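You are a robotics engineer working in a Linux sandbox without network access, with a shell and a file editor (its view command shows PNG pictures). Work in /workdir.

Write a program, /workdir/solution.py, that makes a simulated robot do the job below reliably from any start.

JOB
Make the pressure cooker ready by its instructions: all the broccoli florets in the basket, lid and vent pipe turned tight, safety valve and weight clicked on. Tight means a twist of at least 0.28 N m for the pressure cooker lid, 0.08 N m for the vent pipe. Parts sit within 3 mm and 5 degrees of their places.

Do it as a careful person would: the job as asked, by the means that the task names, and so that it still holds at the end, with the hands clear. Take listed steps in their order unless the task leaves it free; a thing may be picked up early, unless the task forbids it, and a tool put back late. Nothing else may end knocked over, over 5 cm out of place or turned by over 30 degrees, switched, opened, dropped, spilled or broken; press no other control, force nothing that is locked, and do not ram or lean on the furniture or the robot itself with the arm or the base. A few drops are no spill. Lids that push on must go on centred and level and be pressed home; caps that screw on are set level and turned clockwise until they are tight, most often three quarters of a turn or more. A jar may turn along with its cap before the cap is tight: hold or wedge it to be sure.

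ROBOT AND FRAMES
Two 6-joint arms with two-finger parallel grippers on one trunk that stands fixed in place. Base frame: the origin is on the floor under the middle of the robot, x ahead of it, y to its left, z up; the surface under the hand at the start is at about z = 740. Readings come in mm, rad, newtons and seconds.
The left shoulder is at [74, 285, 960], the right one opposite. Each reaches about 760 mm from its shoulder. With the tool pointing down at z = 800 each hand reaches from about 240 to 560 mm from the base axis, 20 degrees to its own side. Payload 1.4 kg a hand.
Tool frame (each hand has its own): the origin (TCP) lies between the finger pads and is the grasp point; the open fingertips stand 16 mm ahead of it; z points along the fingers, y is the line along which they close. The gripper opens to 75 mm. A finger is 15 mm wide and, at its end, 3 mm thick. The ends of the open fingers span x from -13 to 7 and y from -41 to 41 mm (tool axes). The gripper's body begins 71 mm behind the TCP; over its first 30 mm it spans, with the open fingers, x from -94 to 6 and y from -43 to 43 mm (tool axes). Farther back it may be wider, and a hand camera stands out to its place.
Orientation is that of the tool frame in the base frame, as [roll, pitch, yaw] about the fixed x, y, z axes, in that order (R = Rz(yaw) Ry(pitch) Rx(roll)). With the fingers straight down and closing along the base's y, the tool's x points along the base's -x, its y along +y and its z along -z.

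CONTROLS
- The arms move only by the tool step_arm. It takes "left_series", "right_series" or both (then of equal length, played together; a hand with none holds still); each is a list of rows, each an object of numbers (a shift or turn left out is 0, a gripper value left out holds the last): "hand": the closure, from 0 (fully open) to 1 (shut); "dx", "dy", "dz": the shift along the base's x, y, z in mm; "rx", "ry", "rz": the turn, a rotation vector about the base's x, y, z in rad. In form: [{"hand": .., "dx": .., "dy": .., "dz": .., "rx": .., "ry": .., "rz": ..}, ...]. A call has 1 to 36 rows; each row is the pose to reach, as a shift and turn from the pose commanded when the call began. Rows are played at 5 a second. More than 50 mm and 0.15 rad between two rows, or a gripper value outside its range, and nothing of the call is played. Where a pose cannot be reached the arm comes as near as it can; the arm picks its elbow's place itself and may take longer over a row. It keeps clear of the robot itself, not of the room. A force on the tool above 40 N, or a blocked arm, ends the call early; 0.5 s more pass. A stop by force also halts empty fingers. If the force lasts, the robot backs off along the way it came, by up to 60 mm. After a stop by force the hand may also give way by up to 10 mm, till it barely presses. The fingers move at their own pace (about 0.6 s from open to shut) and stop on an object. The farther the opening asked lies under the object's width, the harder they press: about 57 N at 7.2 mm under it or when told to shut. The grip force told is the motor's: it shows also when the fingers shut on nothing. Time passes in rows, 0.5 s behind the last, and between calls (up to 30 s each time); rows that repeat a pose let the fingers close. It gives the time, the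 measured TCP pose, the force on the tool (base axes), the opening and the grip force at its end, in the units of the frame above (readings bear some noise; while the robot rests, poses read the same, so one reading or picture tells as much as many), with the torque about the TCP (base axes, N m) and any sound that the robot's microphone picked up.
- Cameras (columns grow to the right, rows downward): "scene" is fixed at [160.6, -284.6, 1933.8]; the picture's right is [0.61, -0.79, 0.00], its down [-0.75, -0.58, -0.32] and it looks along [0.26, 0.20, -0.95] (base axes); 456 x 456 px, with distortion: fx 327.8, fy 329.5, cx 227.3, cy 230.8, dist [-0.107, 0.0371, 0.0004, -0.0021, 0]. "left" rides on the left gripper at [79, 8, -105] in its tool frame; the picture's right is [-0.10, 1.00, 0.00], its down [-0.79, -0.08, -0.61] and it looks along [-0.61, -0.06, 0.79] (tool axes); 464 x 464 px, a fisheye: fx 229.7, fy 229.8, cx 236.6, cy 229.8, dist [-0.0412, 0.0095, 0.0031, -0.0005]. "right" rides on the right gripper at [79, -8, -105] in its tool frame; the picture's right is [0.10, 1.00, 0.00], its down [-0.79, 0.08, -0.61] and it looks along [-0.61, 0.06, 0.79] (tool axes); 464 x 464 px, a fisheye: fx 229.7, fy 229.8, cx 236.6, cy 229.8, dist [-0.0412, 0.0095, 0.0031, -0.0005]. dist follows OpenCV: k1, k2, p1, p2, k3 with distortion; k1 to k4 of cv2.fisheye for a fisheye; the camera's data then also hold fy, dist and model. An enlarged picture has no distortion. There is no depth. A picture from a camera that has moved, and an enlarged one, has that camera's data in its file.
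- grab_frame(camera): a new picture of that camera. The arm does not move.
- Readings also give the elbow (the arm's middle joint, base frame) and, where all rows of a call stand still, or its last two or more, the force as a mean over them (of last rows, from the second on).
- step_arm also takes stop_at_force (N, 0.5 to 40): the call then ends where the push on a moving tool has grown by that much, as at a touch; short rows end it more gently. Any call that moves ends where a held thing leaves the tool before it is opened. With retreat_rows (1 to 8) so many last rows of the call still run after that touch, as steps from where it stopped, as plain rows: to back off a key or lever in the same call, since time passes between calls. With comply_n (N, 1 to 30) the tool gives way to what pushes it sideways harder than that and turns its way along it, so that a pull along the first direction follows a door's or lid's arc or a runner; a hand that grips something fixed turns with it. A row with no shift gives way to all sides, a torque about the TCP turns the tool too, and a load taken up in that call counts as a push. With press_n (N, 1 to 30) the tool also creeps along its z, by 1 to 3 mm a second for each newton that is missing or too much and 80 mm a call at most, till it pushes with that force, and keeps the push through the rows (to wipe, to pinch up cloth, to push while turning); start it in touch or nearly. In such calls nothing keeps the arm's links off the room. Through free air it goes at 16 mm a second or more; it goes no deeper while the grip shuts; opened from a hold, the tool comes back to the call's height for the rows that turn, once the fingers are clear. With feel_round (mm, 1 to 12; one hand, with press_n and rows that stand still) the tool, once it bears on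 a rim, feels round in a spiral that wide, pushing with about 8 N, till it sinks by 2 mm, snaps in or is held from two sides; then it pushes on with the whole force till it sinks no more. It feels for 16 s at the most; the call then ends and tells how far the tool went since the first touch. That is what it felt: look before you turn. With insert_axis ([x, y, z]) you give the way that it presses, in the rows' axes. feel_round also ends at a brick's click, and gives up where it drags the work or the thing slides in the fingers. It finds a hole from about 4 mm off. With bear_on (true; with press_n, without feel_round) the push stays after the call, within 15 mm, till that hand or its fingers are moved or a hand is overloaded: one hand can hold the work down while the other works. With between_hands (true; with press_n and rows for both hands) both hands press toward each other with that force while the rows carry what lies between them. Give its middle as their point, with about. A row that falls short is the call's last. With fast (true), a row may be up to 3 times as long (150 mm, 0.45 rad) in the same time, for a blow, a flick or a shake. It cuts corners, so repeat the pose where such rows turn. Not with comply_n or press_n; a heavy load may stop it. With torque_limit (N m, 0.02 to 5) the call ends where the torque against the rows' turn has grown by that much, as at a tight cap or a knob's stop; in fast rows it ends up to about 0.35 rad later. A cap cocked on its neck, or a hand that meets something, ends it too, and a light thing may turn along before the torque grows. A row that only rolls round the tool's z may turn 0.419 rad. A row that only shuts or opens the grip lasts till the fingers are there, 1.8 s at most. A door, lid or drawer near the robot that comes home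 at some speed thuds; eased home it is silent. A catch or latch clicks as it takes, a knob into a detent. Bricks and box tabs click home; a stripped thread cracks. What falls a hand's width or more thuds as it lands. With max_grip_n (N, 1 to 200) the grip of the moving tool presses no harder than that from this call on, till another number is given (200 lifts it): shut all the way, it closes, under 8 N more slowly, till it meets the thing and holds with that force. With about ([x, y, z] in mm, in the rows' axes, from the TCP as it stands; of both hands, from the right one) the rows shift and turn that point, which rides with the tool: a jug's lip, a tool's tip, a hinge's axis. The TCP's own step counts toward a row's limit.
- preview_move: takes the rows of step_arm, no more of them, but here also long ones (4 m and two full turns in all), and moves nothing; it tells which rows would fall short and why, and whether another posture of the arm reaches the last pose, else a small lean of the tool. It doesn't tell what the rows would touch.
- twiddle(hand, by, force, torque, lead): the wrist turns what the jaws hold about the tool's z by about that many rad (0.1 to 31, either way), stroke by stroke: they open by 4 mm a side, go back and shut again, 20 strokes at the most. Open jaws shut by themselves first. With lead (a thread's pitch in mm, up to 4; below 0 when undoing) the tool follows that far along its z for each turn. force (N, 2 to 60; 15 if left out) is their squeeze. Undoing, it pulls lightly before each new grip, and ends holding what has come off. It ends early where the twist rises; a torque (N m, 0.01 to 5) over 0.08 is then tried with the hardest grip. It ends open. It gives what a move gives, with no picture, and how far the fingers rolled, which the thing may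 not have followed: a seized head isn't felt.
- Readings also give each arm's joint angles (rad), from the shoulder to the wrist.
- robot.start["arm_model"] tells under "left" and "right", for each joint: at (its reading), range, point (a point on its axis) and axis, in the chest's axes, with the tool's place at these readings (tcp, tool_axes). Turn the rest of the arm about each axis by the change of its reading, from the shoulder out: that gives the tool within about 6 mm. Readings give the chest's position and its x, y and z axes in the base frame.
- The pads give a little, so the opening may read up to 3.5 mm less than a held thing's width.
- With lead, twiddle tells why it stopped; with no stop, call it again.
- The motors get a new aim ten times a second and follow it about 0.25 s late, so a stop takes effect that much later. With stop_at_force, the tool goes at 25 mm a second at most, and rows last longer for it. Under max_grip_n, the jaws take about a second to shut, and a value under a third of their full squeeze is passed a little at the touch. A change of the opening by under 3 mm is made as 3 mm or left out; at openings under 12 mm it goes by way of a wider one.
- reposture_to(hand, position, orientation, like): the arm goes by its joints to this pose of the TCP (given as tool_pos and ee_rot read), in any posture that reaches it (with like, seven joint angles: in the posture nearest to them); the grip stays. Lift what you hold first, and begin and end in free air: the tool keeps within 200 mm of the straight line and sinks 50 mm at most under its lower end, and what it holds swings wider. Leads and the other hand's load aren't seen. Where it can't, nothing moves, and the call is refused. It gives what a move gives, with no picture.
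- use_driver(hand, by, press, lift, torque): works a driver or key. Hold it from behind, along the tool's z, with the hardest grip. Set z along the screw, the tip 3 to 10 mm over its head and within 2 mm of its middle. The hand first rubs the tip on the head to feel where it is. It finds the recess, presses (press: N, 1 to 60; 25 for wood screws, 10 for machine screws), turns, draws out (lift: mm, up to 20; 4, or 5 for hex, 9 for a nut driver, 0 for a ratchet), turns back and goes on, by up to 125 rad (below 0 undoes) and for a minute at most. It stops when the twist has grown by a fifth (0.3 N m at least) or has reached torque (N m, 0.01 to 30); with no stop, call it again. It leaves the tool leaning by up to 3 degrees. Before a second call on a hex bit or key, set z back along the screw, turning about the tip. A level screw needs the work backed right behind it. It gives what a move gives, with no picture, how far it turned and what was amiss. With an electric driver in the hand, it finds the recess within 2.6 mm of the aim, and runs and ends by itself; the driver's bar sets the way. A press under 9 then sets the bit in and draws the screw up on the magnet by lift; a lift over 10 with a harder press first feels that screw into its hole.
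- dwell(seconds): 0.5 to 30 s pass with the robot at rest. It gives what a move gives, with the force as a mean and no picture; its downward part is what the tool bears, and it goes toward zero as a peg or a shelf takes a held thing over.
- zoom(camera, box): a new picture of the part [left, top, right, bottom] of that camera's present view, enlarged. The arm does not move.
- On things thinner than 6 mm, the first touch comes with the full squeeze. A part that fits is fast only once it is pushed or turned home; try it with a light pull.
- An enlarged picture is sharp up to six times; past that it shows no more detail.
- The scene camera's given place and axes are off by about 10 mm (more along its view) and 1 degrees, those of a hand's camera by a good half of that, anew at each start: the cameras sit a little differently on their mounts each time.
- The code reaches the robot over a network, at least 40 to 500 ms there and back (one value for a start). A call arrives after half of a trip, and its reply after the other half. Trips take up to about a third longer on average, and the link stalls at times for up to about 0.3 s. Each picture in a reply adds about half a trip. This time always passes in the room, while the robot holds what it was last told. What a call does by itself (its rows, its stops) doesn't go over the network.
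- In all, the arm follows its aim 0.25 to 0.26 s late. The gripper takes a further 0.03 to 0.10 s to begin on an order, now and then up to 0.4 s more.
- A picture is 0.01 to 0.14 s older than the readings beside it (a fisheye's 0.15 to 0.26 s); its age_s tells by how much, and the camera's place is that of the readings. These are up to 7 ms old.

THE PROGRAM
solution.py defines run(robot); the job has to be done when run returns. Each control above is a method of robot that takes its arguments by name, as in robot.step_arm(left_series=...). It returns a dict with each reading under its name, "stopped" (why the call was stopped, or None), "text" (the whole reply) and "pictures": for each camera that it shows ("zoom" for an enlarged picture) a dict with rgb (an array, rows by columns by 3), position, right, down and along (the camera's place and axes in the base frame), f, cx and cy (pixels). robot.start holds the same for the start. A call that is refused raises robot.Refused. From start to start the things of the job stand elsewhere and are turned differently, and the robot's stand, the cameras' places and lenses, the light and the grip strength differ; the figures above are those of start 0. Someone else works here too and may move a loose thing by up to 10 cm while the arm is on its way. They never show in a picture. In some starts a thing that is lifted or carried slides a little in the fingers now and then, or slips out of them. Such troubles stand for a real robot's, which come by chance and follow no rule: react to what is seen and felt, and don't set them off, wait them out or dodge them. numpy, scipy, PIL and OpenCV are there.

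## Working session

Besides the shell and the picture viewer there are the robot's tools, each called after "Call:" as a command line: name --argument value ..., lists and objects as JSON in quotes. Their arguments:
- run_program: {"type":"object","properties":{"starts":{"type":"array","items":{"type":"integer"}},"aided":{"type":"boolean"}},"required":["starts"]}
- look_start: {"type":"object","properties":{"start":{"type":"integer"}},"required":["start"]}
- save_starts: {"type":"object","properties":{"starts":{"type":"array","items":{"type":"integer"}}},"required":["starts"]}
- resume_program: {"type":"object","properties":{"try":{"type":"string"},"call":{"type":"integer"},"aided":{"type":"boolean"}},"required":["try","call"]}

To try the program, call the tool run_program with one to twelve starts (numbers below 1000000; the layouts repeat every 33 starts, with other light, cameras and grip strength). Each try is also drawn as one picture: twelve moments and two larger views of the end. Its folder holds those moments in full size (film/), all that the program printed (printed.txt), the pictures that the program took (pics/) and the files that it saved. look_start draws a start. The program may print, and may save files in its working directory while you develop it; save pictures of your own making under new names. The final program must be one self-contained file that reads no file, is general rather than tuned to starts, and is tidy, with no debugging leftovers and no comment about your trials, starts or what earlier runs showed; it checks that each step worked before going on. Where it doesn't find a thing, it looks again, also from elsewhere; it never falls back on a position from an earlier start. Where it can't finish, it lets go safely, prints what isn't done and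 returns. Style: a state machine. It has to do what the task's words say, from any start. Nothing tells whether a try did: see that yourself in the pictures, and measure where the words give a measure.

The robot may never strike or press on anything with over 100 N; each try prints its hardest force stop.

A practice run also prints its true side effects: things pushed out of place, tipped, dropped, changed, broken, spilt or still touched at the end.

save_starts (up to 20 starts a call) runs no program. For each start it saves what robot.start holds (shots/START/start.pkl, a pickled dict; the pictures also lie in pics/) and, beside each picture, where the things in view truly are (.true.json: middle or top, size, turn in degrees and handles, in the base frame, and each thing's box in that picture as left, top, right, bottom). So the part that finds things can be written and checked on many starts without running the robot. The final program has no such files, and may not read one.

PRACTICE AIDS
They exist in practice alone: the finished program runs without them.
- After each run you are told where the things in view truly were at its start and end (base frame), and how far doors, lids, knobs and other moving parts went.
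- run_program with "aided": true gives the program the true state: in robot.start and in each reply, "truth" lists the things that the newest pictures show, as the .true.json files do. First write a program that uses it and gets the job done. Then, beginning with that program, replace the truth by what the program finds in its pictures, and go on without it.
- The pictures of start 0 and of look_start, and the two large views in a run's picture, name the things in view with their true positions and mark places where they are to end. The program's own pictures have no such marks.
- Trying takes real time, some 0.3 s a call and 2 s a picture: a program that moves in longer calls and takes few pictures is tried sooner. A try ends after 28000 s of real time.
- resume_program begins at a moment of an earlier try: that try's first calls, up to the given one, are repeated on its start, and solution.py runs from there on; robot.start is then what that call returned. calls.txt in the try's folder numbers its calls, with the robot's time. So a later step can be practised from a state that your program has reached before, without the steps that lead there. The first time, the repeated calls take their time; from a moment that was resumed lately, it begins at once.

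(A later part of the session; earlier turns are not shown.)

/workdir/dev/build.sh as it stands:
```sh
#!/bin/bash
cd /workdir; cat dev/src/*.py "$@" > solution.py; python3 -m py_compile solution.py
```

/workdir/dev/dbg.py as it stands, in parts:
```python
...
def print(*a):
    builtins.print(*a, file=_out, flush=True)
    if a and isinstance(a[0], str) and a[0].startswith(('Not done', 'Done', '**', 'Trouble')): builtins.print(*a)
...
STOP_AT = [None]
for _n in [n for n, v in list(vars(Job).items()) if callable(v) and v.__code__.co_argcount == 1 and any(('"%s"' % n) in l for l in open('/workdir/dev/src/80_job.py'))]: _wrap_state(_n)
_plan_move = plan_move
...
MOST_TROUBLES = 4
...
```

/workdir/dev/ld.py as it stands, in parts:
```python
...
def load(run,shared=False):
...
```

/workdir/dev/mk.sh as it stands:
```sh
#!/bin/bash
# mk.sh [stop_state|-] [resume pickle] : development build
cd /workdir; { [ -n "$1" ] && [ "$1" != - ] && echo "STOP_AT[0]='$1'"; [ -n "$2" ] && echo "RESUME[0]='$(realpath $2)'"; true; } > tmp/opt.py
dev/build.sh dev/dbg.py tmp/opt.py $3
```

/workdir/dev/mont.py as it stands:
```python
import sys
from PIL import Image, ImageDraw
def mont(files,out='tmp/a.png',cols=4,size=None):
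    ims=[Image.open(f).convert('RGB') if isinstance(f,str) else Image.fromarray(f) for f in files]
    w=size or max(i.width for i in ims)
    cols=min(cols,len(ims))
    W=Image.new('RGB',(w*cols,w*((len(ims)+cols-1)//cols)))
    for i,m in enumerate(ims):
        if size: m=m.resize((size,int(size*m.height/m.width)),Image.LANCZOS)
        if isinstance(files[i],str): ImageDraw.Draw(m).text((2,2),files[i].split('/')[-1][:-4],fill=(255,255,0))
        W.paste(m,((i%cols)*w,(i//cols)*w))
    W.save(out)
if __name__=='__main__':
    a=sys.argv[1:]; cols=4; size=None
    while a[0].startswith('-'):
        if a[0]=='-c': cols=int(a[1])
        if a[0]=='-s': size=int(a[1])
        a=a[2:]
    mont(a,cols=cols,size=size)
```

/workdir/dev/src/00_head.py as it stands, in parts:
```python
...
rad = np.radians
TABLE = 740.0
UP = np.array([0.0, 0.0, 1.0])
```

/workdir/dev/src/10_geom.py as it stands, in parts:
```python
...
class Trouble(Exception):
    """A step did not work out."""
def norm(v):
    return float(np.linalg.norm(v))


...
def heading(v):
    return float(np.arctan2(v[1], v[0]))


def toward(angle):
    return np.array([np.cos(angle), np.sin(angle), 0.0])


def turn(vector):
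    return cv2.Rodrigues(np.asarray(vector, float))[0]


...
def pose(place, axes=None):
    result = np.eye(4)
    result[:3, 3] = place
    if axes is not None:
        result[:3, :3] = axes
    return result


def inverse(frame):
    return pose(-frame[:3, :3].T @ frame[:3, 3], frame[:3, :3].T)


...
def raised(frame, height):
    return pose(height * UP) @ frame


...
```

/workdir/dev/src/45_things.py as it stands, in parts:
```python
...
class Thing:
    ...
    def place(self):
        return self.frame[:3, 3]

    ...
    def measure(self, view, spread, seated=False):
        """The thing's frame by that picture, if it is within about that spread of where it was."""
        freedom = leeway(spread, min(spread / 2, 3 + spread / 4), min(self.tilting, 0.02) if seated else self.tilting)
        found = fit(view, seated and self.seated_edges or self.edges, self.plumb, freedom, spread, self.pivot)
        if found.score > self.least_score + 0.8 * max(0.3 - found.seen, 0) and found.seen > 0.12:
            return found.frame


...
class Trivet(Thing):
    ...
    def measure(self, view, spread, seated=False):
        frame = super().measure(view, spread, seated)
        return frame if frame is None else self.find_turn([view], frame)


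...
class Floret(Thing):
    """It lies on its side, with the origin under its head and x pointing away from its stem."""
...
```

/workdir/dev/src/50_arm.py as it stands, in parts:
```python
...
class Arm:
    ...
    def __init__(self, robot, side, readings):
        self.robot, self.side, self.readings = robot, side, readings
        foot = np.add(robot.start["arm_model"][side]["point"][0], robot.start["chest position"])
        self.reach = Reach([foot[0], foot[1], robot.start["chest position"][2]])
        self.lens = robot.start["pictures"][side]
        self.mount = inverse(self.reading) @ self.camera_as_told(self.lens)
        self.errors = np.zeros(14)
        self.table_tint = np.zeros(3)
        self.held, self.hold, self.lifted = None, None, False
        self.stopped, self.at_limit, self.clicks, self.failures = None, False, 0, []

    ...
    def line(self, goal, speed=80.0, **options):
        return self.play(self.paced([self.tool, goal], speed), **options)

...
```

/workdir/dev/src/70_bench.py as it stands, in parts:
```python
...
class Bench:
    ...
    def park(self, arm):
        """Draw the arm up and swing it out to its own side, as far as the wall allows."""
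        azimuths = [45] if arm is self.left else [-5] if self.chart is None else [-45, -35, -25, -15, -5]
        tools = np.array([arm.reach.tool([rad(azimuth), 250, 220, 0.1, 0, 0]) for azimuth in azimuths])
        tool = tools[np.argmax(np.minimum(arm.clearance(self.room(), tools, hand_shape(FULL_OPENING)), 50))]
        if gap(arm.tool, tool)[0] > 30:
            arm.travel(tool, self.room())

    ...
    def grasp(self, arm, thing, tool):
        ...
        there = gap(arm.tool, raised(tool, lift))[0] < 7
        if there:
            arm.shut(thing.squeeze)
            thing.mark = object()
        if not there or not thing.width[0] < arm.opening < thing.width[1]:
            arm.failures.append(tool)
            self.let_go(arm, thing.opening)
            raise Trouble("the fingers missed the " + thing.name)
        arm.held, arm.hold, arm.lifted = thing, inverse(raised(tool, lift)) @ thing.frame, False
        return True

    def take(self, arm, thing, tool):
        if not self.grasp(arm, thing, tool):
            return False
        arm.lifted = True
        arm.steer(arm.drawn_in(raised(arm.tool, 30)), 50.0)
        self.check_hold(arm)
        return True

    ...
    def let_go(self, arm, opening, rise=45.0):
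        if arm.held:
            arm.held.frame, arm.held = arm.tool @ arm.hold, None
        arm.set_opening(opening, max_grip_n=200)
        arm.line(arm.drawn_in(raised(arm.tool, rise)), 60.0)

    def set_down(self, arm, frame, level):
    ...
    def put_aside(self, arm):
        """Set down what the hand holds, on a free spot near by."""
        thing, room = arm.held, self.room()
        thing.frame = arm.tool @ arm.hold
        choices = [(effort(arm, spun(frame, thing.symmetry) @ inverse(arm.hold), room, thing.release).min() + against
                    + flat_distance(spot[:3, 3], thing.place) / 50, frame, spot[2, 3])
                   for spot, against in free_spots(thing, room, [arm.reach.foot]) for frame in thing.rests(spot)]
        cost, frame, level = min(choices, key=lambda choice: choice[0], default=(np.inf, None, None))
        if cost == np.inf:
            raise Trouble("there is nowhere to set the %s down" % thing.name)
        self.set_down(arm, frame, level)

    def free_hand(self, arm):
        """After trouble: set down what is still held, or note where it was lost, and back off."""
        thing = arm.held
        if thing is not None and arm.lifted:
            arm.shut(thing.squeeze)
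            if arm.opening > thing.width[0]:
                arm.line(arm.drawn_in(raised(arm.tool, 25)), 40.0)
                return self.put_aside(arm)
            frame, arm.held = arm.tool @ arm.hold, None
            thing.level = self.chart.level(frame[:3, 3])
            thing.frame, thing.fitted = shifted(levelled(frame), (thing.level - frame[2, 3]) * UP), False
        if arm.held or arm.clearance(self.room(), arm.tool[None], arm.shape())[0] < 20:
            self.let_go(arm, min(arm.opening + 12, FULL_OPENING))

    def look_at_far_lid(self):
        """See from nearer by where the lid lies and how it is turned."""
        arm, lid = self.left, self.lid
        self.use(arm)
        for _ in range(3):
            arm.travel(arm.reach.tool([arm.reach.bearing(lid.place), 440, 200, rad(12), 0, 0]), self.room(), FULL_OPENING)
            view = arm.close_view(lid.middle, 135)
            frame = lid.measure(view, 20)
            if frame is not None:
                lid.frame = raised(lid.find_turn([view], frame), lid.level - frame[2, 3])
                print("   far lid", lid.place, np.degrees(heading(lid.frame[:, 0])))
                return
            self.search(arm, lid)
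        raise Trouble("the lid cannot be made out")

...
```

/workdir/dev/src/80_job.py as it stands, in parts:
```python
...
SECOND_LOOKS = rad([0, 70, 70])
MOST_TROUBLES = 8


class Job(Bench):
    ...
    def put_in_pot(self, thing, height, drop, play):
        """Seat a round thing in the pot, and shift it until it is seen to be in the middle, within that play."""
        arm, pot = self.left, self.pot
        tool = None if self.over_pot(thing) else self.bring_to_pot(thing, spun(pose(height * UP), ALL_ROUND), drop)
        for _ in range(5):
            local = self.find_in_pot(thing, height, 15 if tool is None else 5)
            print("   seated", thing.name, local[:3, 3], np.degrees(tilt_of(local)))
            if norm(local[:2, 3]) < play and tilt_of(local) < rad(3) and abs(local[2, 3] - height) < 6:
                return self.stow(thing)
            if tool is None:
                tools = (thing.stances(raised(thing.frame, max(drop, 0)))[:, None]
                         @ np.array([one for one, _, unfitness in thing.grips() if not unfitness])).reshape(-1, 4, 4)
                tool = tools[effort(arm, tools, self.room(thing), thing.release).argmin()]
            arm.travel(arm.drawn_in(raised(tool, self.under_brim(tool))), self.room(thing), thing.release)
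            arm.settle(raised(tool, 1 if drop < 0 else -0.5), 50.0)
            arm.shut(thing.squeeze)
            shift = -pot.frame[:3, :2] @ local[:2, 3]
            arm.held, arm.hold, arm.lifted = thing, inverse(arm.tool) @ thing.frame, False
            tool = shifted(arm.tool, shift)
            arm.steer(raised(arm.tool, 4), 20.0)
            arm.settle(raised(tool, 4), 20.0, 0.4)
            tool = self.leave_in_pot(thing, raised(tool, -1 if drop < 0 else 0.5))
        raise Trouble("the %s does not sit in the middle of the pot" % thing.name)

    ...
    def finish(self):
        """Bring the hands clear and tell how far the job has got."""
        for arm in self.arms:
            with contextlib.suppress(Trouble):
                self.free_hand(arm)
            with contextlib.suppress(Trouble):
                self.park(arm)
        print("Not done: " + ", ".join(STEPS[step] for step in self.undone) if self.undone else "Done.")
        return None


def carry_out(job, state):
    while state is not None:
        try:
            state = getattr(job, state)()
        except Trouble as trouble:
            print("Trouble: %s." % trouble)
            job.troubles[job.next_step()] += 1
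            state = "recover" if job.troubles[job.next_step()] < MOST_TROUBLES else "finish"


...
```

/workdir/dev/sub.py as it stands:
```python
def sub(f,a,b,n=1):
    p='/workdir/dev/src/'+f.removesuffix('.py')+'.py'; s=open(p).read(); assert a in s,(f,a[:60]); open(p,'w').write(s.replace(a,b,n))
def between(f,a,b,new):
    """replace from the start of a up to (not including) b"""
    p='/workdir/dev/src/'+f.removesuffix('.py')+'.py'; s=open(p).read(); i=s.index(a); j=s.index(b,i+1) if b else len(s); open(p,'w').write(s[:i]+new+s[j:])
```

```bash
cd /workdir && cat > tmp/ed.py <<'E'
import sys; sys.path.insert(0,'/workdir/dev')
from sub import *
f='70_bench'
sub(f,'''        arm.lifted = True
''','''        arm.origin = (thing.frame, thing.level)
''')
sub(f,'''        arm.held, arm.hold, arm.lifted = thing, inverse(raised(tool, lift)) @ thing.frame, False
''','''        arm.held, arm.hold, arm.origin = thing, inverse(raised(tool, lift)) @ thing.frame, None
''')
sub(f,'''"""Set down what the hand holds, on a free spot near by."""''','''"""Set down what the hand holds, on a free spot near by, or else where it was taken."""''')
sub(f,'''        cost, frame, level = min(choices, key=lambda choice: choice[0], default=(np.inf, None, None))
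        if cost == np.inf:
            raise Trouble("there is nowhere to set the %s down" % thing.name)
        self.set_down(arm, frame, level)
''','''        self.set_down(arm, *min([(np.inf, *arm.origin)] + choices, key=lambda choice: choice[0])[1:])
''')
sub(f,'thing is not None and arm.lifted','thing is not None and arm.origin')
sub('50_arm','self.held, self.hold, self.lifted = None, None, False','self.held, self.hold, self.origin = None, None, None')
sub('80_job','arm.held, arm.hold, arm.lifted = thing, inverse(arm.tool) @ thing.frame, False','arm.held, arm.hold, arm.origin = thing, inverse(arm.tool) @ thing.frame, None')
sub('80_job','''            with contextlib.suppress(Trouble):
                self.free_hand(arm)
            with contextlib.suppress(Trouble):
                self.park(arm)
''','''            for step in (self.free_hand, self.leave_below, self.park):
                with contextlib.suppress(*MISHAPS):
                    step(arm)
''')
sub('80_job','''        except Trouble as trouble:''','''        except MISHAPS as trouble:''')
sub('80_job','''MOST_TROUBLES = 8
''','''MISHAPS, MOST_TROUBLES = (Trouble, ArithmeticError, IndexError, ValueError, cv2.error), 8
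''')
sub(f,'''    def look_at_far_lid(self):''','''    def leave_below(self, arm):
        """The last way to get rid of a load: lower it until it touches, and let go."""
        if arm.held:
            arm.held.frame = arm.tool @ arm.hold
            arm.line(raised(arm.tool, TABLE - arm.held.bottom), 25.0, stop_at_force=10)
            self.let_go(arm, arm.held.release)

    def look_at_far_lid(self):''')
E
python3 tmp/ed.py; grep -n "lifted" dev/src/*.py dev/dbg.py; cat > tmp/c5.py <<'E'
exec(open('dev/ld.py').read())
L=load('038_start17')
for i in range(50,66):
    e=L[i]
    fs=[f for f in e['fits'] if f['name']=='floret']
    ts=[t for t in e['truth'] or [] if t['name'].split()[-1]=='floret']
    if not fs or not ts: continue
    f=fs[0]['frame']; t=min(ts,key=lambda t:norm(np.array(t['centre'])-f[:3,3]))
    e['arm'].table_tint=e['tint']
    for fitted in (True,False):
        p=Floret(); p.level=748.; yaw=rad(t['yaw']+90); p.frame=pose([*(np.array(t['centre'][:2])+9*toward(yaw)[:2]+[3,-3]),748.],turn(yaw*UP)); p.fitted=fitted
        r=p.measure(e['v'],15)
        print(i,fitted,t['centre'],t['yaw']+90,'old',f[:2,3].round(),'new',None if r is None else (r[:2,3].round(),round(np.degrees(heading(r[:,0])))), 'exp',p.place[:2]-[3,-3])
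E
python3 tmp/c5.py
```

```text
dev/src/60_plan.py:112:    """For a lid that is too far off to be lifted: the effort, where to grip it, and the shift that brings it nearer."""
51 True [280.0, 235.0, 768.0] 0.0 old [287. 235.] new (array([287., 235.]), 0) exp [289. 235.]
51 False [280.0, 235.0, 768.0] 0.0 old [287. 235.] new (array([287., 235.]), -4) exp [289. 235.]
52 True [280.0, 235.0, 768.0] 0.0 old [285. 236.] new (array([285., 236.]), 0) exp [289. 235.]
52 False [280.0, 235.0, 768.0] 0.0 old [285. 236.] new (array([285., 236.]), -4) exp [289. 235.]
53 True [280.0, 235.0, 768.0] 0.0 old [286. 236.] new (array([286., 236.]), 0) exp [289. 235.]
53 False [280.0, 235.0, 768.0] 0.0 old [286. 236.] new (array([286., 236.]), -3) exp [289. 235.]
59 True [243.0, 163.0, 764.0] 180.0 old [231. 164.] new (array([229., 167.]), 180) exp [234. 163.]
59 False [243.0, 163.0, 764.0] 180.0 old [231. 164.] new (array([228., 167.]), 171) exp [234. 163.]
60 True [243.0, 163.0, 764.0] 180.0 old [209. 172.] new (array([234., 160.]), 180) exp [234. 163.]
60 False [243.0, 163.0, 764.0] 180.0 old [209. 172.] new (array([231., 161.]), 174) exp [234. 163.]Traceback (most recent call last):
  File "/workdir/tmp/c5.py", line 4, in <module>
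    e=L[i]
      ~^^^
IndexError: list index out of range
```

```bash
cd /workdir && dev/mk.sh -
```

```text
(no output)
```

Call:
run_program --starts '[45,47,50,18,19,20]' --aided true

```text
start 45: the program ran to its end; ended at 908 s after 462 calls; force stops 0; side effects: none; picture: runs/039_start45/film.png
truly, at the start (base frame, mm): pressure cooker pot middle [470.0, 60.0, 797.0], turned -90.0 degrees; steamer trivet middle [338.0, 285.0, 752.0], turned -88.0 degrees; steamer basket middle [335.0, -140.0, 777.0], turned -90.0 degrees; broccoli floret middle [280.0, 135.0, 768.0], turned -90.0 degrees; broccoli floret middle [280.0, 60.0, 769.0], turned -90.0 degrees; broccoli floret middle [280.0, -15.0, 768.0], turned -90.0 degrees; sealing ring middle [490.0, -295.0, 759.0], turned -90.0 degrees; pressure cooker lid middle [616.0, 422.0, 769.0], turned 139.0 degrees; safety valve middle [452.0, 228.0, 750.0], turned 115.0 degrees; vent pipe middle [270.0, -284.0, 748.0], turned -170.0 degrees; pressure weight middle [332.0, -335.0, 756.0], turned 70.0 degrees; cream prep board middle [285.0, 60.0, 744.0], turned -90.0 degrees; long drying board middle [490.0, -295.0, 747.0], turned -90.0 degrees; valve holder middle [310.0, 410.0, 744.0], turned -90.0 degrees
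truly, at the end (base frame, mm): pressure cooker pot middle [405.0, 272.0, 797.0], turned -3.0 degrees; steamer basket middle [406.0, 272.0, 808.0], turned -33.0 degrees; broccoli floret middle [424.0, 231.0, 794.0], turned 71.0 degrees; broccoli floret middle [412.0, 298.0, 795.0], turned -99.0 degrees; sealing ring middle [434.0, 278.0, 858.0], turned 37.0 degrees; pressure cooker lid middle [616.0, 422.0, 769.0], turned 139.0 degrees; safety valve middle [241.0, 627.0, 750.0], turned 125.0 degrees; vent pipe middle [270.0, -284.0, 748.0], turned -170.0 degrees; pressure weight middle [332.0, -335.0, 756.0], turned 70.0 degrees; valve holder middle [310.0, 410.0, 744.0], turned -90.0 degrees; long drying board middle [490.0, -295.0, 747.0], turned -90.0 degrees
Trouble: the ring is not in the pot.
Trouble: the ring is nowhere to be seen.
Trouble: the ring is nowhere to be seen.
Trouble: the ring is nowhere to be seen.
Not done: sealing ring on the pot, lid on the pot, lid turned tight, vent pipe turned tight, safety valve clicked on, weight clicked on

start 47: the program ran to its end; ended at 1232 s after 641 calls; force stops 0; side effects: none; picture: runs/039_start47/film.png
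truly, at the start (base frame, mm): pressure cooker pot middle [551.0, 62.0, 797.0], turned 81.0 degrees; steamer trivet middle [317.0, 218.0, 752.0], turned -71.0 degrees; steamer basket middle [301.0, -209.0, 777.0], turned -85.0 degrees; broccoli floret middle [308.0, 81.0, 768.0], turned -94.0 degrees; broccoli floret middle [303.0, 6.0, 769.0], turned -94.0 degrees; broccoli floret middle [252.0, -53.0, 759.0], turned 152.0 degrees; sealing ring middle [495.0, -342.0, 759.0], turned -91.0 degrees; pressure cooker lid middle [624.0, 351.0, 769.0], turned 84.0 degrees; safety valve middle [339.0, 458.0, 750.0], turned 107.0 degrees; vent pipe middle [368.0, -410.0, 748.0], turned -89.0 degrees; pressure weight middle [295.0, -410.0, 756.0], turned 45.0 degrees; valve holder middle [310.0, 360.0, 744.0], turned -90.0 degrees; long drying board middle [495.0, -342.0, 747.0], turned -91.0 degrees; cream prep board middle [308.0, 6.0, 744.0], turned -94.0 degrees
truly, at the end (base frame, mm): pressure cooker pot middle [403.0, 235.0, 797.0], turned -1.0 degrees; pressure cooker lid middle [403.0, 235.0, 874.0], turned 49.0 degrees; safety valve middle [368.0, 195.0, 882.0], turned 109.0 degrees; vent pipe middle [437.0, 274.0, 888.0], turned 106.0 degrees; pressure weight middle [437.0, 274.0, 903.0], turned -47.0 degrees; valve holder middle [310.0, 360.0, 744.0], turned -90.0 degrees; long drying board middle [496.0, -342.0, 747.0], turned -90.0 degrees
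Trouble: the ring did not get to its seat.
Trouble: the right arm was stopped: stopped in row 7 (right hand): the held thing left the tool; the commanded pose is now the measured one.
Trouble: the right arm was stopped: stopped in row 5 (right hand): the held thing left the tool; the commanded pose is now the measured one.
Done.

start 50: the program ran to its end; ended at 947 s after 549 calls; force stops 0; side effects: none; picture: runs/039_start50/film.png
truly, at the start (base frame, mm): pressure cooker pot middle [470.0, 160.0, 797.0], turned -90.0 degrees; steamer trivet middle [339.0, 379.0, 752.0], turned -75.0 degrees; steamer basket middle [335.0, -40.0, 777.0], turned -90.0 degrees; broccoli floret middle [280.0, 235.0, 768.0], turned -90.0 degrees; broccoli floret middle [243.0, 162.0, 764.0], turned 92.0 degrees; broccoli floret middle [299.0, 79.0, 768.0], turned -129.0 degrees; sealing ring middle [474.0, -216.0, 759.0], turned -83.0 degrees; pressure cooker lid middle [628.0, 424.0, 769.0], turned 9.0 degrees; safety valve middle [377.0, 660.0, 750.0], turned -154.0 degrees; vent pipe middle [226.0, -98.0, 748.0], turned 75.0 degrees; pressure weight middle [269.0, -258.0, 756.0], turned -79.0 degrees; cream prep board middle [285.0, 160.0, 744.0], turned -90.0 degrees; valve holder middle [310.0, 510.0, 744.0], turned -90.0 degrees; long drying board middle [474.0, -216.0, 747.0], turned -83.0 degrees
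truly, at the end (base frame, mm): pressure cooker pot middle [420.0, 352.0, 797.0], turned -166.0 degrees; pressure cooker lid middle [420.0, 352.0, 874.0], turned -61.0 degrees; safety valve middle [395.0, 397.0, 882.0], turned -68.0 degrees; vent pipe middle [445.0, 306.0, 887.0], turned -6.0 degrees; pressure weight middle [445.0, 306.0, 903.0], turned -72.0 degrees; valve holder middle [310.0, 510.0, 744.0], turned -90.0 degrees; long drying board middle [474.0, -216.0, 747.0], turned -83.0 degrees; cream prep board middle [284.0, 156.0, 744.0], turned -88.0 degrees
Done.

start 18: the program ran to its end; ended at 1089 s after 548 calls; force stops 0; side effects: none; picture: runs/039_start18/film.png
truly, at the start (base frame, mm): pressure cooker pot middle [595.0, 148.0, 797.0], turned -164.0 degrees; steamer trivet middle [341.0, 307.0, 752.0], turned -75.0 degrees; steamer basket middle [335.0, -90.0, 777.0], turned -90.0 degrees; broccoli floret middle [322.0, 182.0, 768.0], turned -90.0 degrees; broccoli floret middle [323.0, 107.0, 769.0], turned -90.0 degrees; broccoli floret middle [322.0, 32.0, 768.0], turned -90.0 degrees; sealing ring middle [467.0, -254.0, 759.0], turned -85.0 degrees; pressure cooker lid middle [629.0, 477.0, 769.0], turned -10.0 degrees; safety valve middle [420.0, 601.0, 750.0], turned -86.0 degrees; vent pipe middle [293.0, -204.0, 748.0], turned 48.0 degrees; pressure weight middle [230.0, -247.0, 756.0], turned -130.0 degrees; cream prep board middle [327.0, 107.0, 744.0], turned -90.0 degrees; long drying board middle [467.0, -254.0, 747.0], turned -85.0 degrees; valve holder middle [310.0, 460.0, 744.0], turned -90.0 degrees
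truly, at the end (base frame, mm): pressure cooker pot middle [423.0, 342.0, 797.0], turned -172.0 degrees; pressure cooker lid middle [423.0, 342.0, 874.0], turned -23.0 degrees; safety valve middle [375.0, 362.0, 882.0], turned -92.0 degrees; vent pipe middle [471.0, 322.0, 888.0], turned -166.0 degrees; pressure weight middle [471.0, 322.0, 903.0], turned 178.0 degrees; valve holder middle [310.0, 460.0, 744.0], turned -90.0 degrees; long drying board middle [467.0, -254.0, 747.0], turned -85.0 degrees; cream prep board middle [328.0, 108.0, 744.0], turned -90.0 degrees
Done.

start 19: the program ran to its end; ended at 1381 s after 667 calls; force stops 0; side effects: none; picture: runs/039_start19/film.png
truly, at the start (base frame, mm): pressure cooker pot middle [647.0, -151.0, 797.0], turned 91.0 degrees; steamer trivet middle [534.0, 81.0, 752.0], turned -105.0 degrees; steamer basket middle [397.0, -262.0, 777.0], turned -92.0 degrees; broccoli floret middle [365.0, 75.0, 768.0], turned -87.0 degrees; broccoli floret middle [370.0, 0.0, 769.0], turned -87.0 degrees; broccoli floret middle [418.0, -42.0, 762.0], turned -96.0 degrees; sealing ring middle [644.0, -401.0, 759.0], turned -104.0 degrees; pressure cooker lid middle [642.0, 344.0, 769.0], turned 38.0 degrees; safety valve middle [404.0, 190.0, 750.0], turned -37.0 degrees; vent pipe middle [413.0, -444.0, 748.0], turned 4.0 degrees; pressure weight middle [349.0, -422.0, 756.0], turned -32.0 degrees; valve holder middle [410.0, 310.0, 744.0], turned -90.0 degrees; cream prep board middle [374.0, 1.0, 744.0], turned -87.0 degrees
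truly, at the end (base frame, mm): pressure cooker pot middle [382.0, 195.0, 797.0], turned 154.0 degrees; pressure cooker lid middle [382.0, 195.0, 874.0], turned 15.0 degrees; safety valve middle [331.0, 182.0, 882.0], turned -16.0 degrees; vent pipe middle [432.0, 208.0, 887.0], turned -52.0 degrees; pressure weight middle [432.0, 208.0, 903.0], turned 108.0 degrees
Trouble: the left arm was stopped: stopped in row 10 (left hand): the held thing left the tool; the commanded pose is now the measured one.
Trouble: the lid lay askew.
Done.

start 20: the program ran to its end; ended at 1580 s after 720 calls; force stops 0; side effects: none; picture: runs/039_start20/film.png
truly, at the start (base frame, mm): pressure cooker pot middle [520.0, 10.0, 797.0], turned -90.0 degrees; steamer trivet middle [373.0, 215.0, 752.0], turned -70.0 degrees; steamer basket middle [385.0, -190.0, 777.0], turned -90.0 degrees; broccoli floret middle [330.0, 85.0, 768.0], turned -90.0 degrees; broccoli floret middle [330.0, 10.0, 769.0], turned -90.0 degrees; broccoli floret middle [337.0, -78.0, 768.0], turned 175.0 degrees; sealing ring middle [572.0, -336.0, 759.0], turned -110.0 degrees; pressure cooker lid middle [626.0, 353.0, 769.0], turned -84.0 degrees; safety valve middle [474.0, 362.0, 750.0], turned 52.0 degrees; vent pipe middle [302.0, -290.0, 748.0], turned 176.0 degrees; pressure weight middle [377.0, -426.0, 756.0], turned -161.0 degrees; cream prep board middle [335.0, 10.0, 744.0], turned -90.0 degrees; long drying board middle [572.0, -336.0, 747.0], turned -110.0 degrees; valve holder middle [360.0, 360.0, 744.0], turned -90.0 degrees
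truly, at the end (base frame, mm): pressure cooker pot middle [382.0, 243.0, 797.0], turned -4.0 degrees; pressure cooker lid middle [382.0, 243.0, 874.0], turned 170.0 degrees; safety valve middle [474.0, 362.0, 750.0], turned 52.0 degrees; vent pipe middle [333.0, -57.0, 755.0], turned -137.0 degrees; pressure weight middle [377.0, -426.0, 756.0], turned -161.0 degrees; valve holder middle [360.0, 360.0, 744.0], turned -90.0 degrees
Trouble: the vent pipe could not be got hold of.
Trouble: the vent pipe could not be got hold of.
Trouble: the vent pipe could not be got hold of.
Trouble: the vent pipe could not be got hold of.
Not done: vent pipe turned tight, safety valve clicked on, weight clicked on
```

```bash
cd /workdir; awk '/== put_ring/{f=1} f' runs/039_start45/debug.txt | cut -c1-190 | head -70
```

```text
== put_ring call 260 cpu 40
   plan ring: right cost 18.7 lean 0 roll -1 spot (array([463.,  42., 740.]), '')
   #65 ring s0.73 v0.94 at [ 487.4 -303.1  756.6] tilt [-0.7  0.3] d [-2.  -2.1  1.6] true [490.0, -295.0, 759.0] y-90 t0 err [-2.6 -8.1  2.1]
   #66 ring s0.75 v0.89 at [ 486.9 -303.7  756. ] tilt [-0.6 -0.2] d [-0.4 -0.3 -0.4] true [490.0, -295.0, 759.0] y-90 t0 err [-3.2 -8.7  1.5]
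   shut 6.5 force 38.9 moved [ 0.1 -0.2 -0.5] F [0.6 1.3 1.3]
   #67 ring s0.77 v0.80 at [ 490.3 -303.2  782.1] tilt [-0.2  0.1] d [ 3.9  1.2 -0.3] true [493.0, -295.0, 786.0] y-88 t0 err [-2.7 -8.2  0.6]
   #67 ring s0.77 v0.80 at [ 490.3 -303.3  782. ] tilt [-0.3  0.1] d [ 3.2  1.  -0.5] true [493.0, -295.0, 786.0] y-88 t0 err [-2.7 -8.2  0.5]
   #67 ring s0.77 v0.80 at [ 490.3 -303.2  782.2] tilt [-0.1  0.2] d [ 4.7  1.3 -0.3] true [493.0, -295.0, 786.0] y-88 t0 err [-2.7 -8.1  0.7]
   #67 ring s0.77 v0.80 at [ 490.4 -303.3  781.9] tilt [-0.4  0.1] d [ 2.1  0.7 -0.8] true [493.0, -295.0, 786.0] y-88 t0 err [-2.7 -8.3  0.4]
   #67 ring s0.46 v0.82 at [ 489.8 -303.6  778.9] tilt [3.1 1.3] d [ 5.4  1.1 -3.7] true [493.0, -295.0, 786.0] y-88 t0 err [-2.9 -8.5 -2.6]
   #68 ring s0.79 v0.80 at [462.2  40.6 763. ] tilt [ 0.1 -0.3] d [0.3 0.2 0.1] true [460.0, 44.0, 763.0] y-7 t1 err [ 2.2 -3.5  4.5]
   #68 ring s0.79 v0.80 at [462.2  40.6 762.9] tilt [ 0.1 -0.4] d [ 0.4 -0.5 -0.3] true [460.0, 44.0, 763.0] y-7 t1 err [ 2.2 -3.5  4.4]
   #68 ring s0.79 v0.80 at [462.1  40.6 763. ] tilt [ 0.1 -0.3] d [0.3 1.  0.5] true [460.0, 44.0, 763.0] y-7 t1 err [ 2.1 -3.5  4.5]
   #68 ring s0.79 v0.80 at [462.3  40.6 762.8] tilt [ 0.1 -0.5] d [ 0.5 -1.7 -1. ] true [460.0, 44.0, 763.0] y-7 t1 err [ 2.3 -3.5  4.3]
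   #68 ring s0.79 v0.80 at [462.   40.5 763.1] tilt [ 0.1 -0.2] d [0.2 2.3 0.9] true [460.0, 44.0, 763.0] y-7 t1 err [ 2.1 -3.5  4.6]
   plan ring: left cost 6.8 lean 0 roll 12 spot None
   #69 ring s0.80 v0.89 at [466.4  40.  739. ] tilt [ 0.5 -0.5] d [ 3.4 -2.  -1. ] true [462.0, 46.0, 744.0] y-7 t0 err [ 4.5 -6.1 -0.5]
   #70 ring s0.79 v0.86 at [465.9  39.1 740.1] tilt [ 0.3 -0.3] d [-0.6 -0.8  0.9] true [462.0, 46.0, 744.0] y-7 t0 err [ 4.  -6.9  0.6]
   shut 7.0 force 27.9 moved [-0.1 -0.4 -0.1] F [-3.4  2.4  3.2]
   #71 ring s0.83 v0.72 at [470.5  38.4 764.3] tilt [ 0.8 -0.7] d [ 4.6 -0.2 -0.3] true [467.0, 46.0, 768.0] y-3 t0 err [ 3.5 -7.6  0.8]
   #71 ring s0.83 v0.72 at [470.5  38.3 764.2] tilt [ 0.8 -0.7] d [ 3.8 -0.2 -0.4] true [467.0, 46.0, 768.0] y-3 t0 err [ 3.5 -7.7  0.7]
   #71 ring s0.83 v0.72 at [470.5  38.5 764.3] tilt [ 0.9 -0.8] d [ 5.4 -0.3 -0.2] true [467.0, 46.0, 768.0] y-3 t0 err [ 3.6 -7.6  0.8]
   #71 ring s0.82 v0.72 at [470.4  38.2 764. ] tilt [ 0.6 -0.6] d [ 2.6 -0.1 -0.7] true [467.0, 46.0, 768.0] y-3 t0 err [ 3.5 -7.9  0.5]
   #71 ring s0.82 v0.73 at [470.5  38.6 764.5] tilt [ 1.  -0.8] d [ 6.6 -0.4 -0.3] true [467.0, 46.0, 768.0] y-3 t0 err [ 3.6 -7.4  1. ]
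   #72 ring s0.77 v0.73 at [414.4 268.5 878.9] tilt [ 0.  -0.1] d [-0.3  0.2  0.3] true [405.0, 275.0, 882.0] y13 t1 err [ 9.4 -6.6  1.4]
   #72 ring s0.78 v0.72 at [414.4 268.4 878.8] tilt [-0.1 -0.1] d [-1.   0.1 -0.1] true [405.0, 275.0, 882.0] y13 t1 err [ 9.4 -6.6  1.3]
   #72 ring s0.77 v0.73 at [414.4 268.5 878.9] tilt [ 0.1 -0.1] d [0.5 0.4 0.7] true [405.0, 275.0, 882.0] y13 t1 err [ 9.4 -6.5  1.4]
   #72 ring s0.78 v0.72 at [414.4 268.3 878.7] tilt [-0.2 -0.1] d [-2.2 -0.1 -1. ] true [405.0, 275.0, 882.0] y13 t1 err [ 9.4 -6.7  1.2]
   #72 ring s0.76 v0.73 at [414.4 268.6 879. ] tilt [ 0.2 -0.1] d [1.8 0.6 1.2] true [405.0, 275.0, 882.0] y13 t1 err [ 9.4 -6.4  1.5]
   #72 pot s0.70 v0.60 at [413.4 264.4 740.9] tilt [0.1 0.3] d [-1.2 -2.9 -0.3] true [405.0, 272.0, 797.0] y-3 t0 err [ 8.4 -7.3  0.9]
   #73 ring s0.77 v0.72 at [412.9 266.  868.9] tilt [0.3 0.4] d [-0.1  0.3  0.2] true [403.0, 273.0, 873.0] y12 t1 err [10.  -7.   0.4]
   #73 ring s0.76 v0.72 at [413.  265.9 868.8] tilt [0.2 0.4] d [-0.9  0.1 -0.3] true [403.0, 273.0, 873.0] y12 t1 err [10.  -7.   0.3]
   #73 ring s0.77 v0.72 at [412.9 266.1 869. ] tilt [0.3 0.4] d [0.6 0.4 0.6] true [403.0, 273.0, 873.0] y12 t1 err [10.  -6.9  0.5]
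   #73 ring s0.76 v0.72 at [413.  265.8 868.7] tilt [0.1 0.4] d [-2.  -0.1 -1. ] true [403.0, 273.0, 873.0] y12 t1 err [10.  -7.1  0.2]
   #73 pot s0.67 v0.56 at [413.7 264.2 740.2] tilt [0.1 0.3] d [ 0.2 -0.8 -0.7] true [405.0, 272.0, 797.0] y-3 t0 err [ 8.8 -7.5  0.2]
   #74 ring s0.76 v0.72 at [413.8 264.1 867.8] tilt [-0.   0.1] d [-0.1  0.   0. ] true [404.0, 271.0, 871.0] y13 t1 err [ 9.8 -6.9  1.3]
   #74 ring s0.76 v0.72 at [413.8 264.  867.7] tilt [-0.1  0.1] d [-0.8 -0.1 -0.4] true [404.0, 271.0, 871.0] y13 t1 err [ 9.8 -7.   1.2]
   #74 ring s0.76 v0.72 at [413.8 264.2 867.9] tilt [0.1 0.1] d [0.7 0.2 0.4] true [404.0, 271.0, 871.0] y13 t1 err [ 9.8 -6.8  1.4]
   #74 ring s0.75 v0.72 at [413.8 263.9 867.6] tilt [-0.2  0.1] d [-1.9 -0.4 -1.2] true [404.0, 271.0, 871.0] y13 t1 err [ 9.8 -7.1  1.1]
   #74 pot s0.67 v0.57 at [413.5 264.6 740.6] tilt [0.1 0.3] d [-0.4 -0.1  0.4] true [405.0, 272.0, 797.0] y-3 t0 err [ 8.6 -7.1  0.6]
   #75 pot s0.68 v1.00 at [414.1 266.6 741.6] tilt [-0.  0.] d [0.4 1.4 1.1] true [405.0, 272.0, 797.0] y-3 t0 err [ 9.  -5.4  1.6]
   #76 pot s0.70 v1.00 at [414.3 266.8 741.2] tilt [0. 0.] d [ 0.3  0.1 -0.4] true [405.0, 272.0, 797.0] y-3 t0 err [ 9.3 -5.2  1.2]
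   #77 pot s0.69 v1.00 at [413.6 265.  741.4] tilt [-0.  0.] d [-0.7 -1.8  0.1] true [405.0, 272.0, 797.0] y-3 t0 err [ 8.6 -6.9  1.4]
Trouble: the ring is not in the pot.
== recover call 312 cpu 44
   #78 pot s0.69 v1.00 at [413.6 264.9 741.5] tilt [-0.  0.] d [ 0.1 -0.3  0.2] true [405.0, 272.0, 797.0] y-3 t0 err [ 8.6 -7.1  1.5]
== put_ring call 314 cpu 44
   #79 ring s0.18 v1.00 at [417.4 269.6 754.2] tilt [ 0.3 -0.1] d [-0.6 -3.4 14.2] true [434.0, 278.0, 858.0] y37 t0 err [-16.6  -8.4 -99.3]
   #80 ring s0.15 v1.00 at [420.9 270.7 742.9] tilt [ 0.5 -0.2] d [2.9 0.7 2.9] true [434.0, 278.0, 858.0] y37 t0 err [ -13.1   -7.3 -110.6]
   #81 ring s0.20 v1.00 at [495.6 300.8 753.4] tilt [-0.7 -1.1] d [-9.4  3.8 13.4] true [434.0, 278.0, 858.0] y37 t0 err [  61.5   22.7 -100.1]
   #82 ring s0.23 v0.80 at [494.5 308.4 746.9] tilt [-0.8 -1.2] d [  7.5 -18.6   6.9] true [434.0, 278.0, 858.0] y37 t0 err [  60.4   30.3 -106.6]
   #83 ring s0.20 v1.00 at [441.2 268.5 746.6] tilt [-1.2 -0.1] d [-3.8  1.5  6.6] true [434.0, 278.0, 858.0] y37 t0 err [   7.1   -9.5 -106.9]
   #84 ring s0.17 v1.00 at [499.5 243.2 743.2] tilt [-0.6  0.6] d [-2.5 15.2  3.2] true [434.0, 278.0, 858.0] y37 t0 err [  65.4  -34.8 -110.3]
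   #85 ring s0.22 v0.75 at [488.9 201.6 755.2] tilt [-2.4  1.8] d [13.9 21.6 15.2] true [434.0, 278.0, 858.0] y37 t0 err [ 54.7 -76.3 -98.3]
   #86 ring s0.12 v1.00 at [ 701.5 -187.3  745.2] tilt [ 0.6 -0.2] d [-4.5 -4.3  5.2] true [434.0, 278.0, 858.0] y37 t0 err [ 267.5 -465.3 -108.3]
   #87 ring s0.09 v0.93 at [ 684.2 -487.8  742.5] tilt [ 0.1 -0.2] d [5.2 1.2 2.5] true [434.0, 278.0, 858.0] y37 t0 err [ 250.2 -765.8 -111. ]
   #88 ring s0.34 v1.00 at [500.8 493.6 746.8] tilt [-1.1 -2.6] d [-1.2 -7.4  6.8] true [434.0, 278.0, 858.0] y37 t0 err [  66.7  215.4 -106.7]
   #89 ring s0.11 v0.82 at [ 680.4 -468.6  749. ] tilt [0.5 0.4] d [4.4 8.4 9. ] true [434.0, 278.0, 858.0] y37 t0 err [ 246.4 -746.6 -104.5]
   #90 ring s0.08 v1.00 at [ 687.  -467.3  746.9] tilt [ 0.1 -0.4] d [20.   0.7  6.9] true [434.0, 278.0, 858.0] y37 t0 err [ 253.  -745.3 -106.6]
   #91 ring s0.20 v1.00 at [497.5 268.9 750.9] tilt [-0.1 -0.1] d [ -1.5 -19.1  10.9] true [434.0, 278.0, 858.0] y37 t0 err [  63.4   -9.1 -102.6]
   #92 ring s0.16 v1.00 at [480.  299.5 750.3] tilt [-0.4 -1. ] d [  2.  -15.5  10.3] true [434.0, 278.0, 858.0] y37 t0 err [  46.    21.4 -103.2]
   #93 ring s0.20 v1.00 at [439.9 261.4 746.7] tilt [-1.   0.8] d [-5.1  0.4  6.7] true [434.0, 278.0, 858.0] y37 t0 err [   5.9  -16.5 -106.8]
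   #94 ring s0.19 v0.96 at [505.1 200.  753. ] tilt [0.3 1. ] d [ -2.9 -16.   13. ] true [434.0, 278.0, 858.0] y37 t0 err [  71.1  -77.9 -100.5]
   #95 ring s0.24 v0.65 at [528.6 199.9 747.1] tilt [-0.7  0.2] d [5.6 4.9 7.1] true [434.0, 278.0, 858.0] y37 t0 err [  94.5  -78.1 -106.4]
   #96 ring s0.11 v1.00 at [ 707.8 -187.5  740.2] tilt [ 0.  -0.2] d [-4.2 -1.5  0.2] true [434.0, 278.0, 858.0] y37 t0 err [ 273.8 -465.5 -113.3]
   #97 ring s0.08 v0.78 at [ 696.8 -268.6  742.8] tilt [1.  0.2] d [ 5.8 -1.6  2.8] true [434.0, 278.0, 858.0] y37 t0 err [ 262.9 -546.5 -110.7]
   #98 ring s0.35 v1.00 at [503.  478.4 748.9] tilt [-1.4 -2.6] d [-8.  -7.6  8.9] true [434.0, 278.0, 858.0] y37 t0 err [  68.9  200.2 -104.6]
   #99 ring s0.42 v0.74 at [500.6 485.1 745.7] tilt [-0.5 -1. ] d [-4.4 -0.9  5.7] true [434.0, 278.0, 858.0] y37 t0 err [  66.6  207.  -107.8]
   #100 ring s0.07 v1.00 at [ 700.1 -238.9  748.1] tilt [ 0.1 -0.3] d [6.1 4.1 8.1] true [434.0, 278.0, 858.0] y37 t0 err [ 266.1 -517.  -105.4]
Trouble: the ring is nowhere to be seen.
```

```bash
cd /workdir && awk '/== put_pipe/{f=1} f' runs/039_start20/debug.txt | cut -c1-190 | head -50
```

```text
== put_pipe call 288 cpu 38
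   #80 pipe s0.18 v1.00 at [ 307.3 -281.5  740.1] tilt [-0.1 -0.6] d [-5.   4.9  0.1] true [302.0, -290.0, 748.0] y176 t90 err [5.3 8.3 8.1]
   #80 pipe s0.50 v1.00 at [ 326.1 -286.5  748.4] tilt [-57.2   2.6] d [-2.3 -0.1 -0.1] true [302.0, -290.0, 748.0] y176 t90 err [8.1 4.2 0.3]
   #80 pipe s0.50 v1.00 at [ 326.2 -286.5  748.3] tilt [-57.2   2.6] d [ 0.1  0.  -0. ] true [302.0, -290.0, 748.0] y176 t90 err [8.2 4.2 0.2]
   plan vent pipe: right cost 34.2 lean 0 roll -5 spot (array([348.3, -36.7, 758.7]), 'lying')
   #81 pipe s0.55 v1.00 at [ 326.6 -287.2  748.6] tilt [-57.2   2.7] d [ 0.5 -0.6  0.1] true [302.0, -290.0, 748.0] y176 t90 err [8.6 3.6 0.5]
   #81 pipe s0.55 v1.00 at [ 326.6 -287.2  748.6] tilt [-57.2   2.7] d [ 0.5 -0.6  0.2] true [302.0, -290.0, 748.0] y176 t90 err [8.6 3.6 0.6]
   #81 pipe s0.56 v1.00 at [ 326.6 -287.2  748.6] tilt [-57.2   2.7] d [ 0. -0.  0.] true [302.0, -290.0, 748.0] y176 t90 err [8.6 3.6 0.6]
   #82 pipe s0.59 v1.00 at [ 326.9 -287.   748. ] tilt [-57.2   2.4] d [ 0.3  0.2 -0.6] true [302.0, -290.0, 748.0] y176 t90 err [8.9 3.7 0. ]
   #82 pipe s0.59 v1.00 at [ 326.8 -287.   748. ] tilt [-57.2   2.4] d [ 0.3  0.2 -0.5] true [302.0, -290.0, 748.0] y176 t90 err [8.9 3.7 0. ]
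   #82 pipe s0.59 v1.00 at [ 326.8 -287.   748. ] tilt [-57.2   2.4] d [-0.  0. -0.] true [302.0, -290.0, 748.0] y176 t90 err [8.9 3.7 0. ]
   shut 18.3 force 60.6 moved [0.8 0.  0.3] F [-1.   1.3 -0.2]
   #83 pipe s0.66 v0.80 at [ 327.8 -286.3  776.6] tilt [-57.2   2.4] d [ 0.4  0.4 -0.2] true [303.0, -290.0, 777.0] y97 t90 err [ 8.8  4.4 -0.5]
   #83 pipe s0.66 v0.80 at [ 327.8 -286.3  776.5] tilt [-57.2   2.4] d [ 0.2  0.4 -0.7] true [303.0, -290.0, 777.0] y97 t90 err [ 8.8  4.4 -0.5]
   #83 pipe s0.66 v0.80 at [ 327.8 -286.3  776.6] tilt [-57.2   2.4] d [0.6 0.4 0.3] true [303.0, -290.0, 777.0] y97 t90 err [ 8.8  4.4 -0.4]
   #83 pipe s0.66 v0.80 at [ 327.7 -286.3  776.6] tilt [-57.2   2.4] d [1.1 0.4 1. ] true [303.0, -290.0, 777.0] y97 t90 err [ 8.7  4.3 -0.3]
   #84 pipe s0.64 v0.80 at [348.9 -35.  784.9] tilt [-39.9 -39.6] d [ 0.2  0.1 -0.4] true [333.0, -56.0, 782.0] y-141 t101 err [ 4.8  9.9 -0.2]
   #84 pipe s0.64 v0.81 at [349.  -34.9 784.8] tilt [-39.9 -39.6] d [ 0.2  0.1 -1.1] true [333.0, -56.0, 782.0] y-141 t101 err [ 4.9 10.1 -0.3]
   #84 pipe s0.64 v0.80 at [348.9 -35.  784.9] tilt [-39.9 -39.7] d [0.3 0.2 0.2] true [333.0, -56.0, 782.0] y-141 t101 err [ 4.7  9.9 -0.1]
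   #84 pipe s0.63 v0.80 at [348.8 -35.1 785. ] tilt [-39.9 -39.7] d [0.5 0.4 1. ] true [333.0, -56.0, 782.0] y-141 t101 err [4.7 9.8 0.1]
   plan vent pipe: right cost 23.0 lean 52 roll 2 spot (array([337., -48., 748.]), '')
   #85 pipe s0.64 v1.00 at [351.9 -33.9 756.3] tilt [-39.6 -39.5] d [ 3.6  2.8 -2.4] true [331.0, -59.0, 755.0] y-136 t102 err [ 9.9 14.  -2.1]
   #85 pipe s0.65 v1.00 at [351.9 -33.9 756.3] tilt [-39.6 -39.5] d [ 3.4  2.5 -2.4] true [331.0, -59.0, 755.0] y-136 t102 err [ 9.9 14.  -2.1]
   #85 pipe s0.65 v1.00 at [352.1 -33.7 756.3] tilt [-39.6 -39.5] d [ 0.2  0.3 -0. ] true [331.0, -59.0, 755.0] y-136 t102 err [10.1 14.3 -2.2]
   plan vent pipe: right cost 34.7 lean 2 roll 2 spot (array([348.3, -36.7, 758.7]), 'lying')
   #86 pipe s0.59 v1.00 at [344.4 -39.7 760.4] tilt [-39.4 -39.8] d [-7.5 -5.7  2.6] true [331.0, -59.0, 755.0] y-136 t102 err [2.4 8.2 2. ]
   #86 pipe s0.58 v1.00 at [344.4 -39.6 760.1] tilt [-39.5 -39.8] d [-7.8 -5.9  2.8] true [331.0, -59.0, 755.0] y-136 t102 err [2.4 8.3 1.9]
   #86 pipe s0.59 v1.00 at [344.3 -39.7 760.5] tilt [-39.5 -39.9] d [-0.  -0.   0.1] true [331.0, -59.0, 755.0] y-136 t102 err [2.3 8.2 2.2]
   #87 pipe s0.59 v1.00 at [344.4 -39.  760.5] tilt [-39.4 -39.9] d [0.  0.6 0.7] true [331.0, -59.0, 755.0] y-136 t102 err [2.4 8.8 2.2]
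   #87 pipe s0.59 v1.00 at [344.4 -39.  760.3] tilt [-39.5 -39.9] d [-0.2  0.4  0.9] true [331.0, -59.0, 755.0] y-136 t102 err [2.4 8.9 2.1]
   #87 pipe s0.59 v1.00 at [344.4 -39.  760.4] tilt [-39.4 -39.9] d [-0.  -0.   0.1] true [331.0, -59.0, 755.0] y-136 t102 err [2.4 8.9 2.2]
   shut 18.3 force 59.8 moved [ 0.  -0.1  0. ] F [-0.4  0.3  1.2]
   #88 pipe s0.66 v0.70 at [345.7 -39.2 786.8] tilt [-39.5 -39.7] d [-0.1  0.4 -0.9] true [331.0, -58.0, 782.0] y-135 t102 err [3.7 7.7 1.5]
   #88 pipe s0.66 v0.70 at [345.7 -39.2 786.9] tilt [-39.5 -39.7] d [-0.3  0.2 -1.3] true [331.0, -58.0, 782.0] y-135 t102 err [3.7 7.7 1.5]
   #88 pipe s0.66 v0.70 at [345.8 -39.1 786.5] tilt [-39.6 -39.8] d [ 0.1  0.6 -0.8] true [331.0, -58.0, 782.0] y-135 t102 err [3.8 7.8 1.3]
   #88 pipe s0.46 v0.68 at [345.8 -39.5 789.9] tilt [-38. -37.] d [-0.3 -0.2  1. ] true [331.0, -58.0, 782.0] y-135 t102 err [4.2 8.1 1.8]
   #89 pipe s0.66 v0.70 at [348.5 -35.4 785. ] tilt [-39.5 -40. ] d [ 0.2  0.3 -0.5] true [335.0, -55.0, 781.0] y-135 t102 err [2.5 8.4 0.9]
   #89 pipe s0.66 v0.70 at [348.4 -35.6 785.4] tilt [-39.5 -39.9] d [-0.1 -0.1 -0.6] true [335.0, -55.0, 781.0] y-135 t102 err [2.4 8.3 1.2]
   #89 pipe s0.65 v0.69 at [348.7 -35.2 784.4] tilt [-39.6 -40.2] d [ 0.5  0.7 -0.7] true [335.0, -55.0, 781.0] y-135 t102 err [2.6 8.6 0.5]
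   plan vent pipe: right cost 23.0 lean 52 roll 2 spot (array([337., -48., 748.]), '')
   #90 pipe s0.64 v1.00 at [354.8 -30.5 756.6] tilt [-39.5 -39.7] d [ 6.5  6.2 -2.1] true [334.0, -56.0, 755.0] y-136 t102 err [ 9.8 14.4 -1.8]
   #90 pipe s0.64 v1.00 at [354.8 -30.5 756.6] tilt [-39.5 -39.7] d [ 6.3  5.9 -2.1] true [334.0, -56.0, 755.0] y-136 t102 err [ 9.8 14.4 -1.8]
   #90 pipe s0.64 v1.00 at [355.1 -30.2 756.6] tilt [-39.4 -39.6] d [ 0.3  0.3 -0. ] true [334.0, -56.0, 755.0] y-136 t102 err [10.1 14.7 -1.9]
   plan vent pipe: right cost 34.6 lean 3 roll 2 spot (array([348.3, -36.7, 758.7]), 'lying')
   #91 pipe s0.59 v1.00 at [347.6 -36.8 760.3] tilt [-39.5 -39.7] d [-7.2 -6.3  2.4] true [334.0, -56.0, 755.0] y-136 t102 err [2.6 8.1 1.9]
   #91 pipe s0.59 v1.00 at [347.7 -36.7 760. ] tilt [-39.6 -39.8] d [-7.4 -6.5  2.6] true [334.0, -56.0, 755.0] y-136 t102 err [2.6 8.1 1.8]
   #91 pipe s0.59 v1.00 at [347.6 -36.9 760.5] tilt [-39.5 -39.8] d [-0.1 -0.1  0.2] true [334.0, -56.0, 755.0] y-136 t102 err [2.5 8.  2.2]
   #92 pipe s0.59 v1.00 at [348.  -36.5 760.7] tilt [-39.5 -39.8] d [0.3 0.3 1. ] true [334.0, -56.0, 755.0] y-136 t102 err [2.9 8.3 2.4]
   #92 pipe s0.59 v1.00 at [348.  -36.5 760.4] tilt [-39.6 -39.9] d [0.1 0.1 1.1] true [334.0, -56.0, 755.0] y-136 t102 err [3.  8.4 2.3]
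   #92 pipe s0.59 v1.00 at [348.  -36.4 760.4] tilt [-39.6 -39.9] d [ 0.   0.  -0.1] true [334.0, -56.0, 755.0] y-136 t102 err [3.  8.4 2.3]
```

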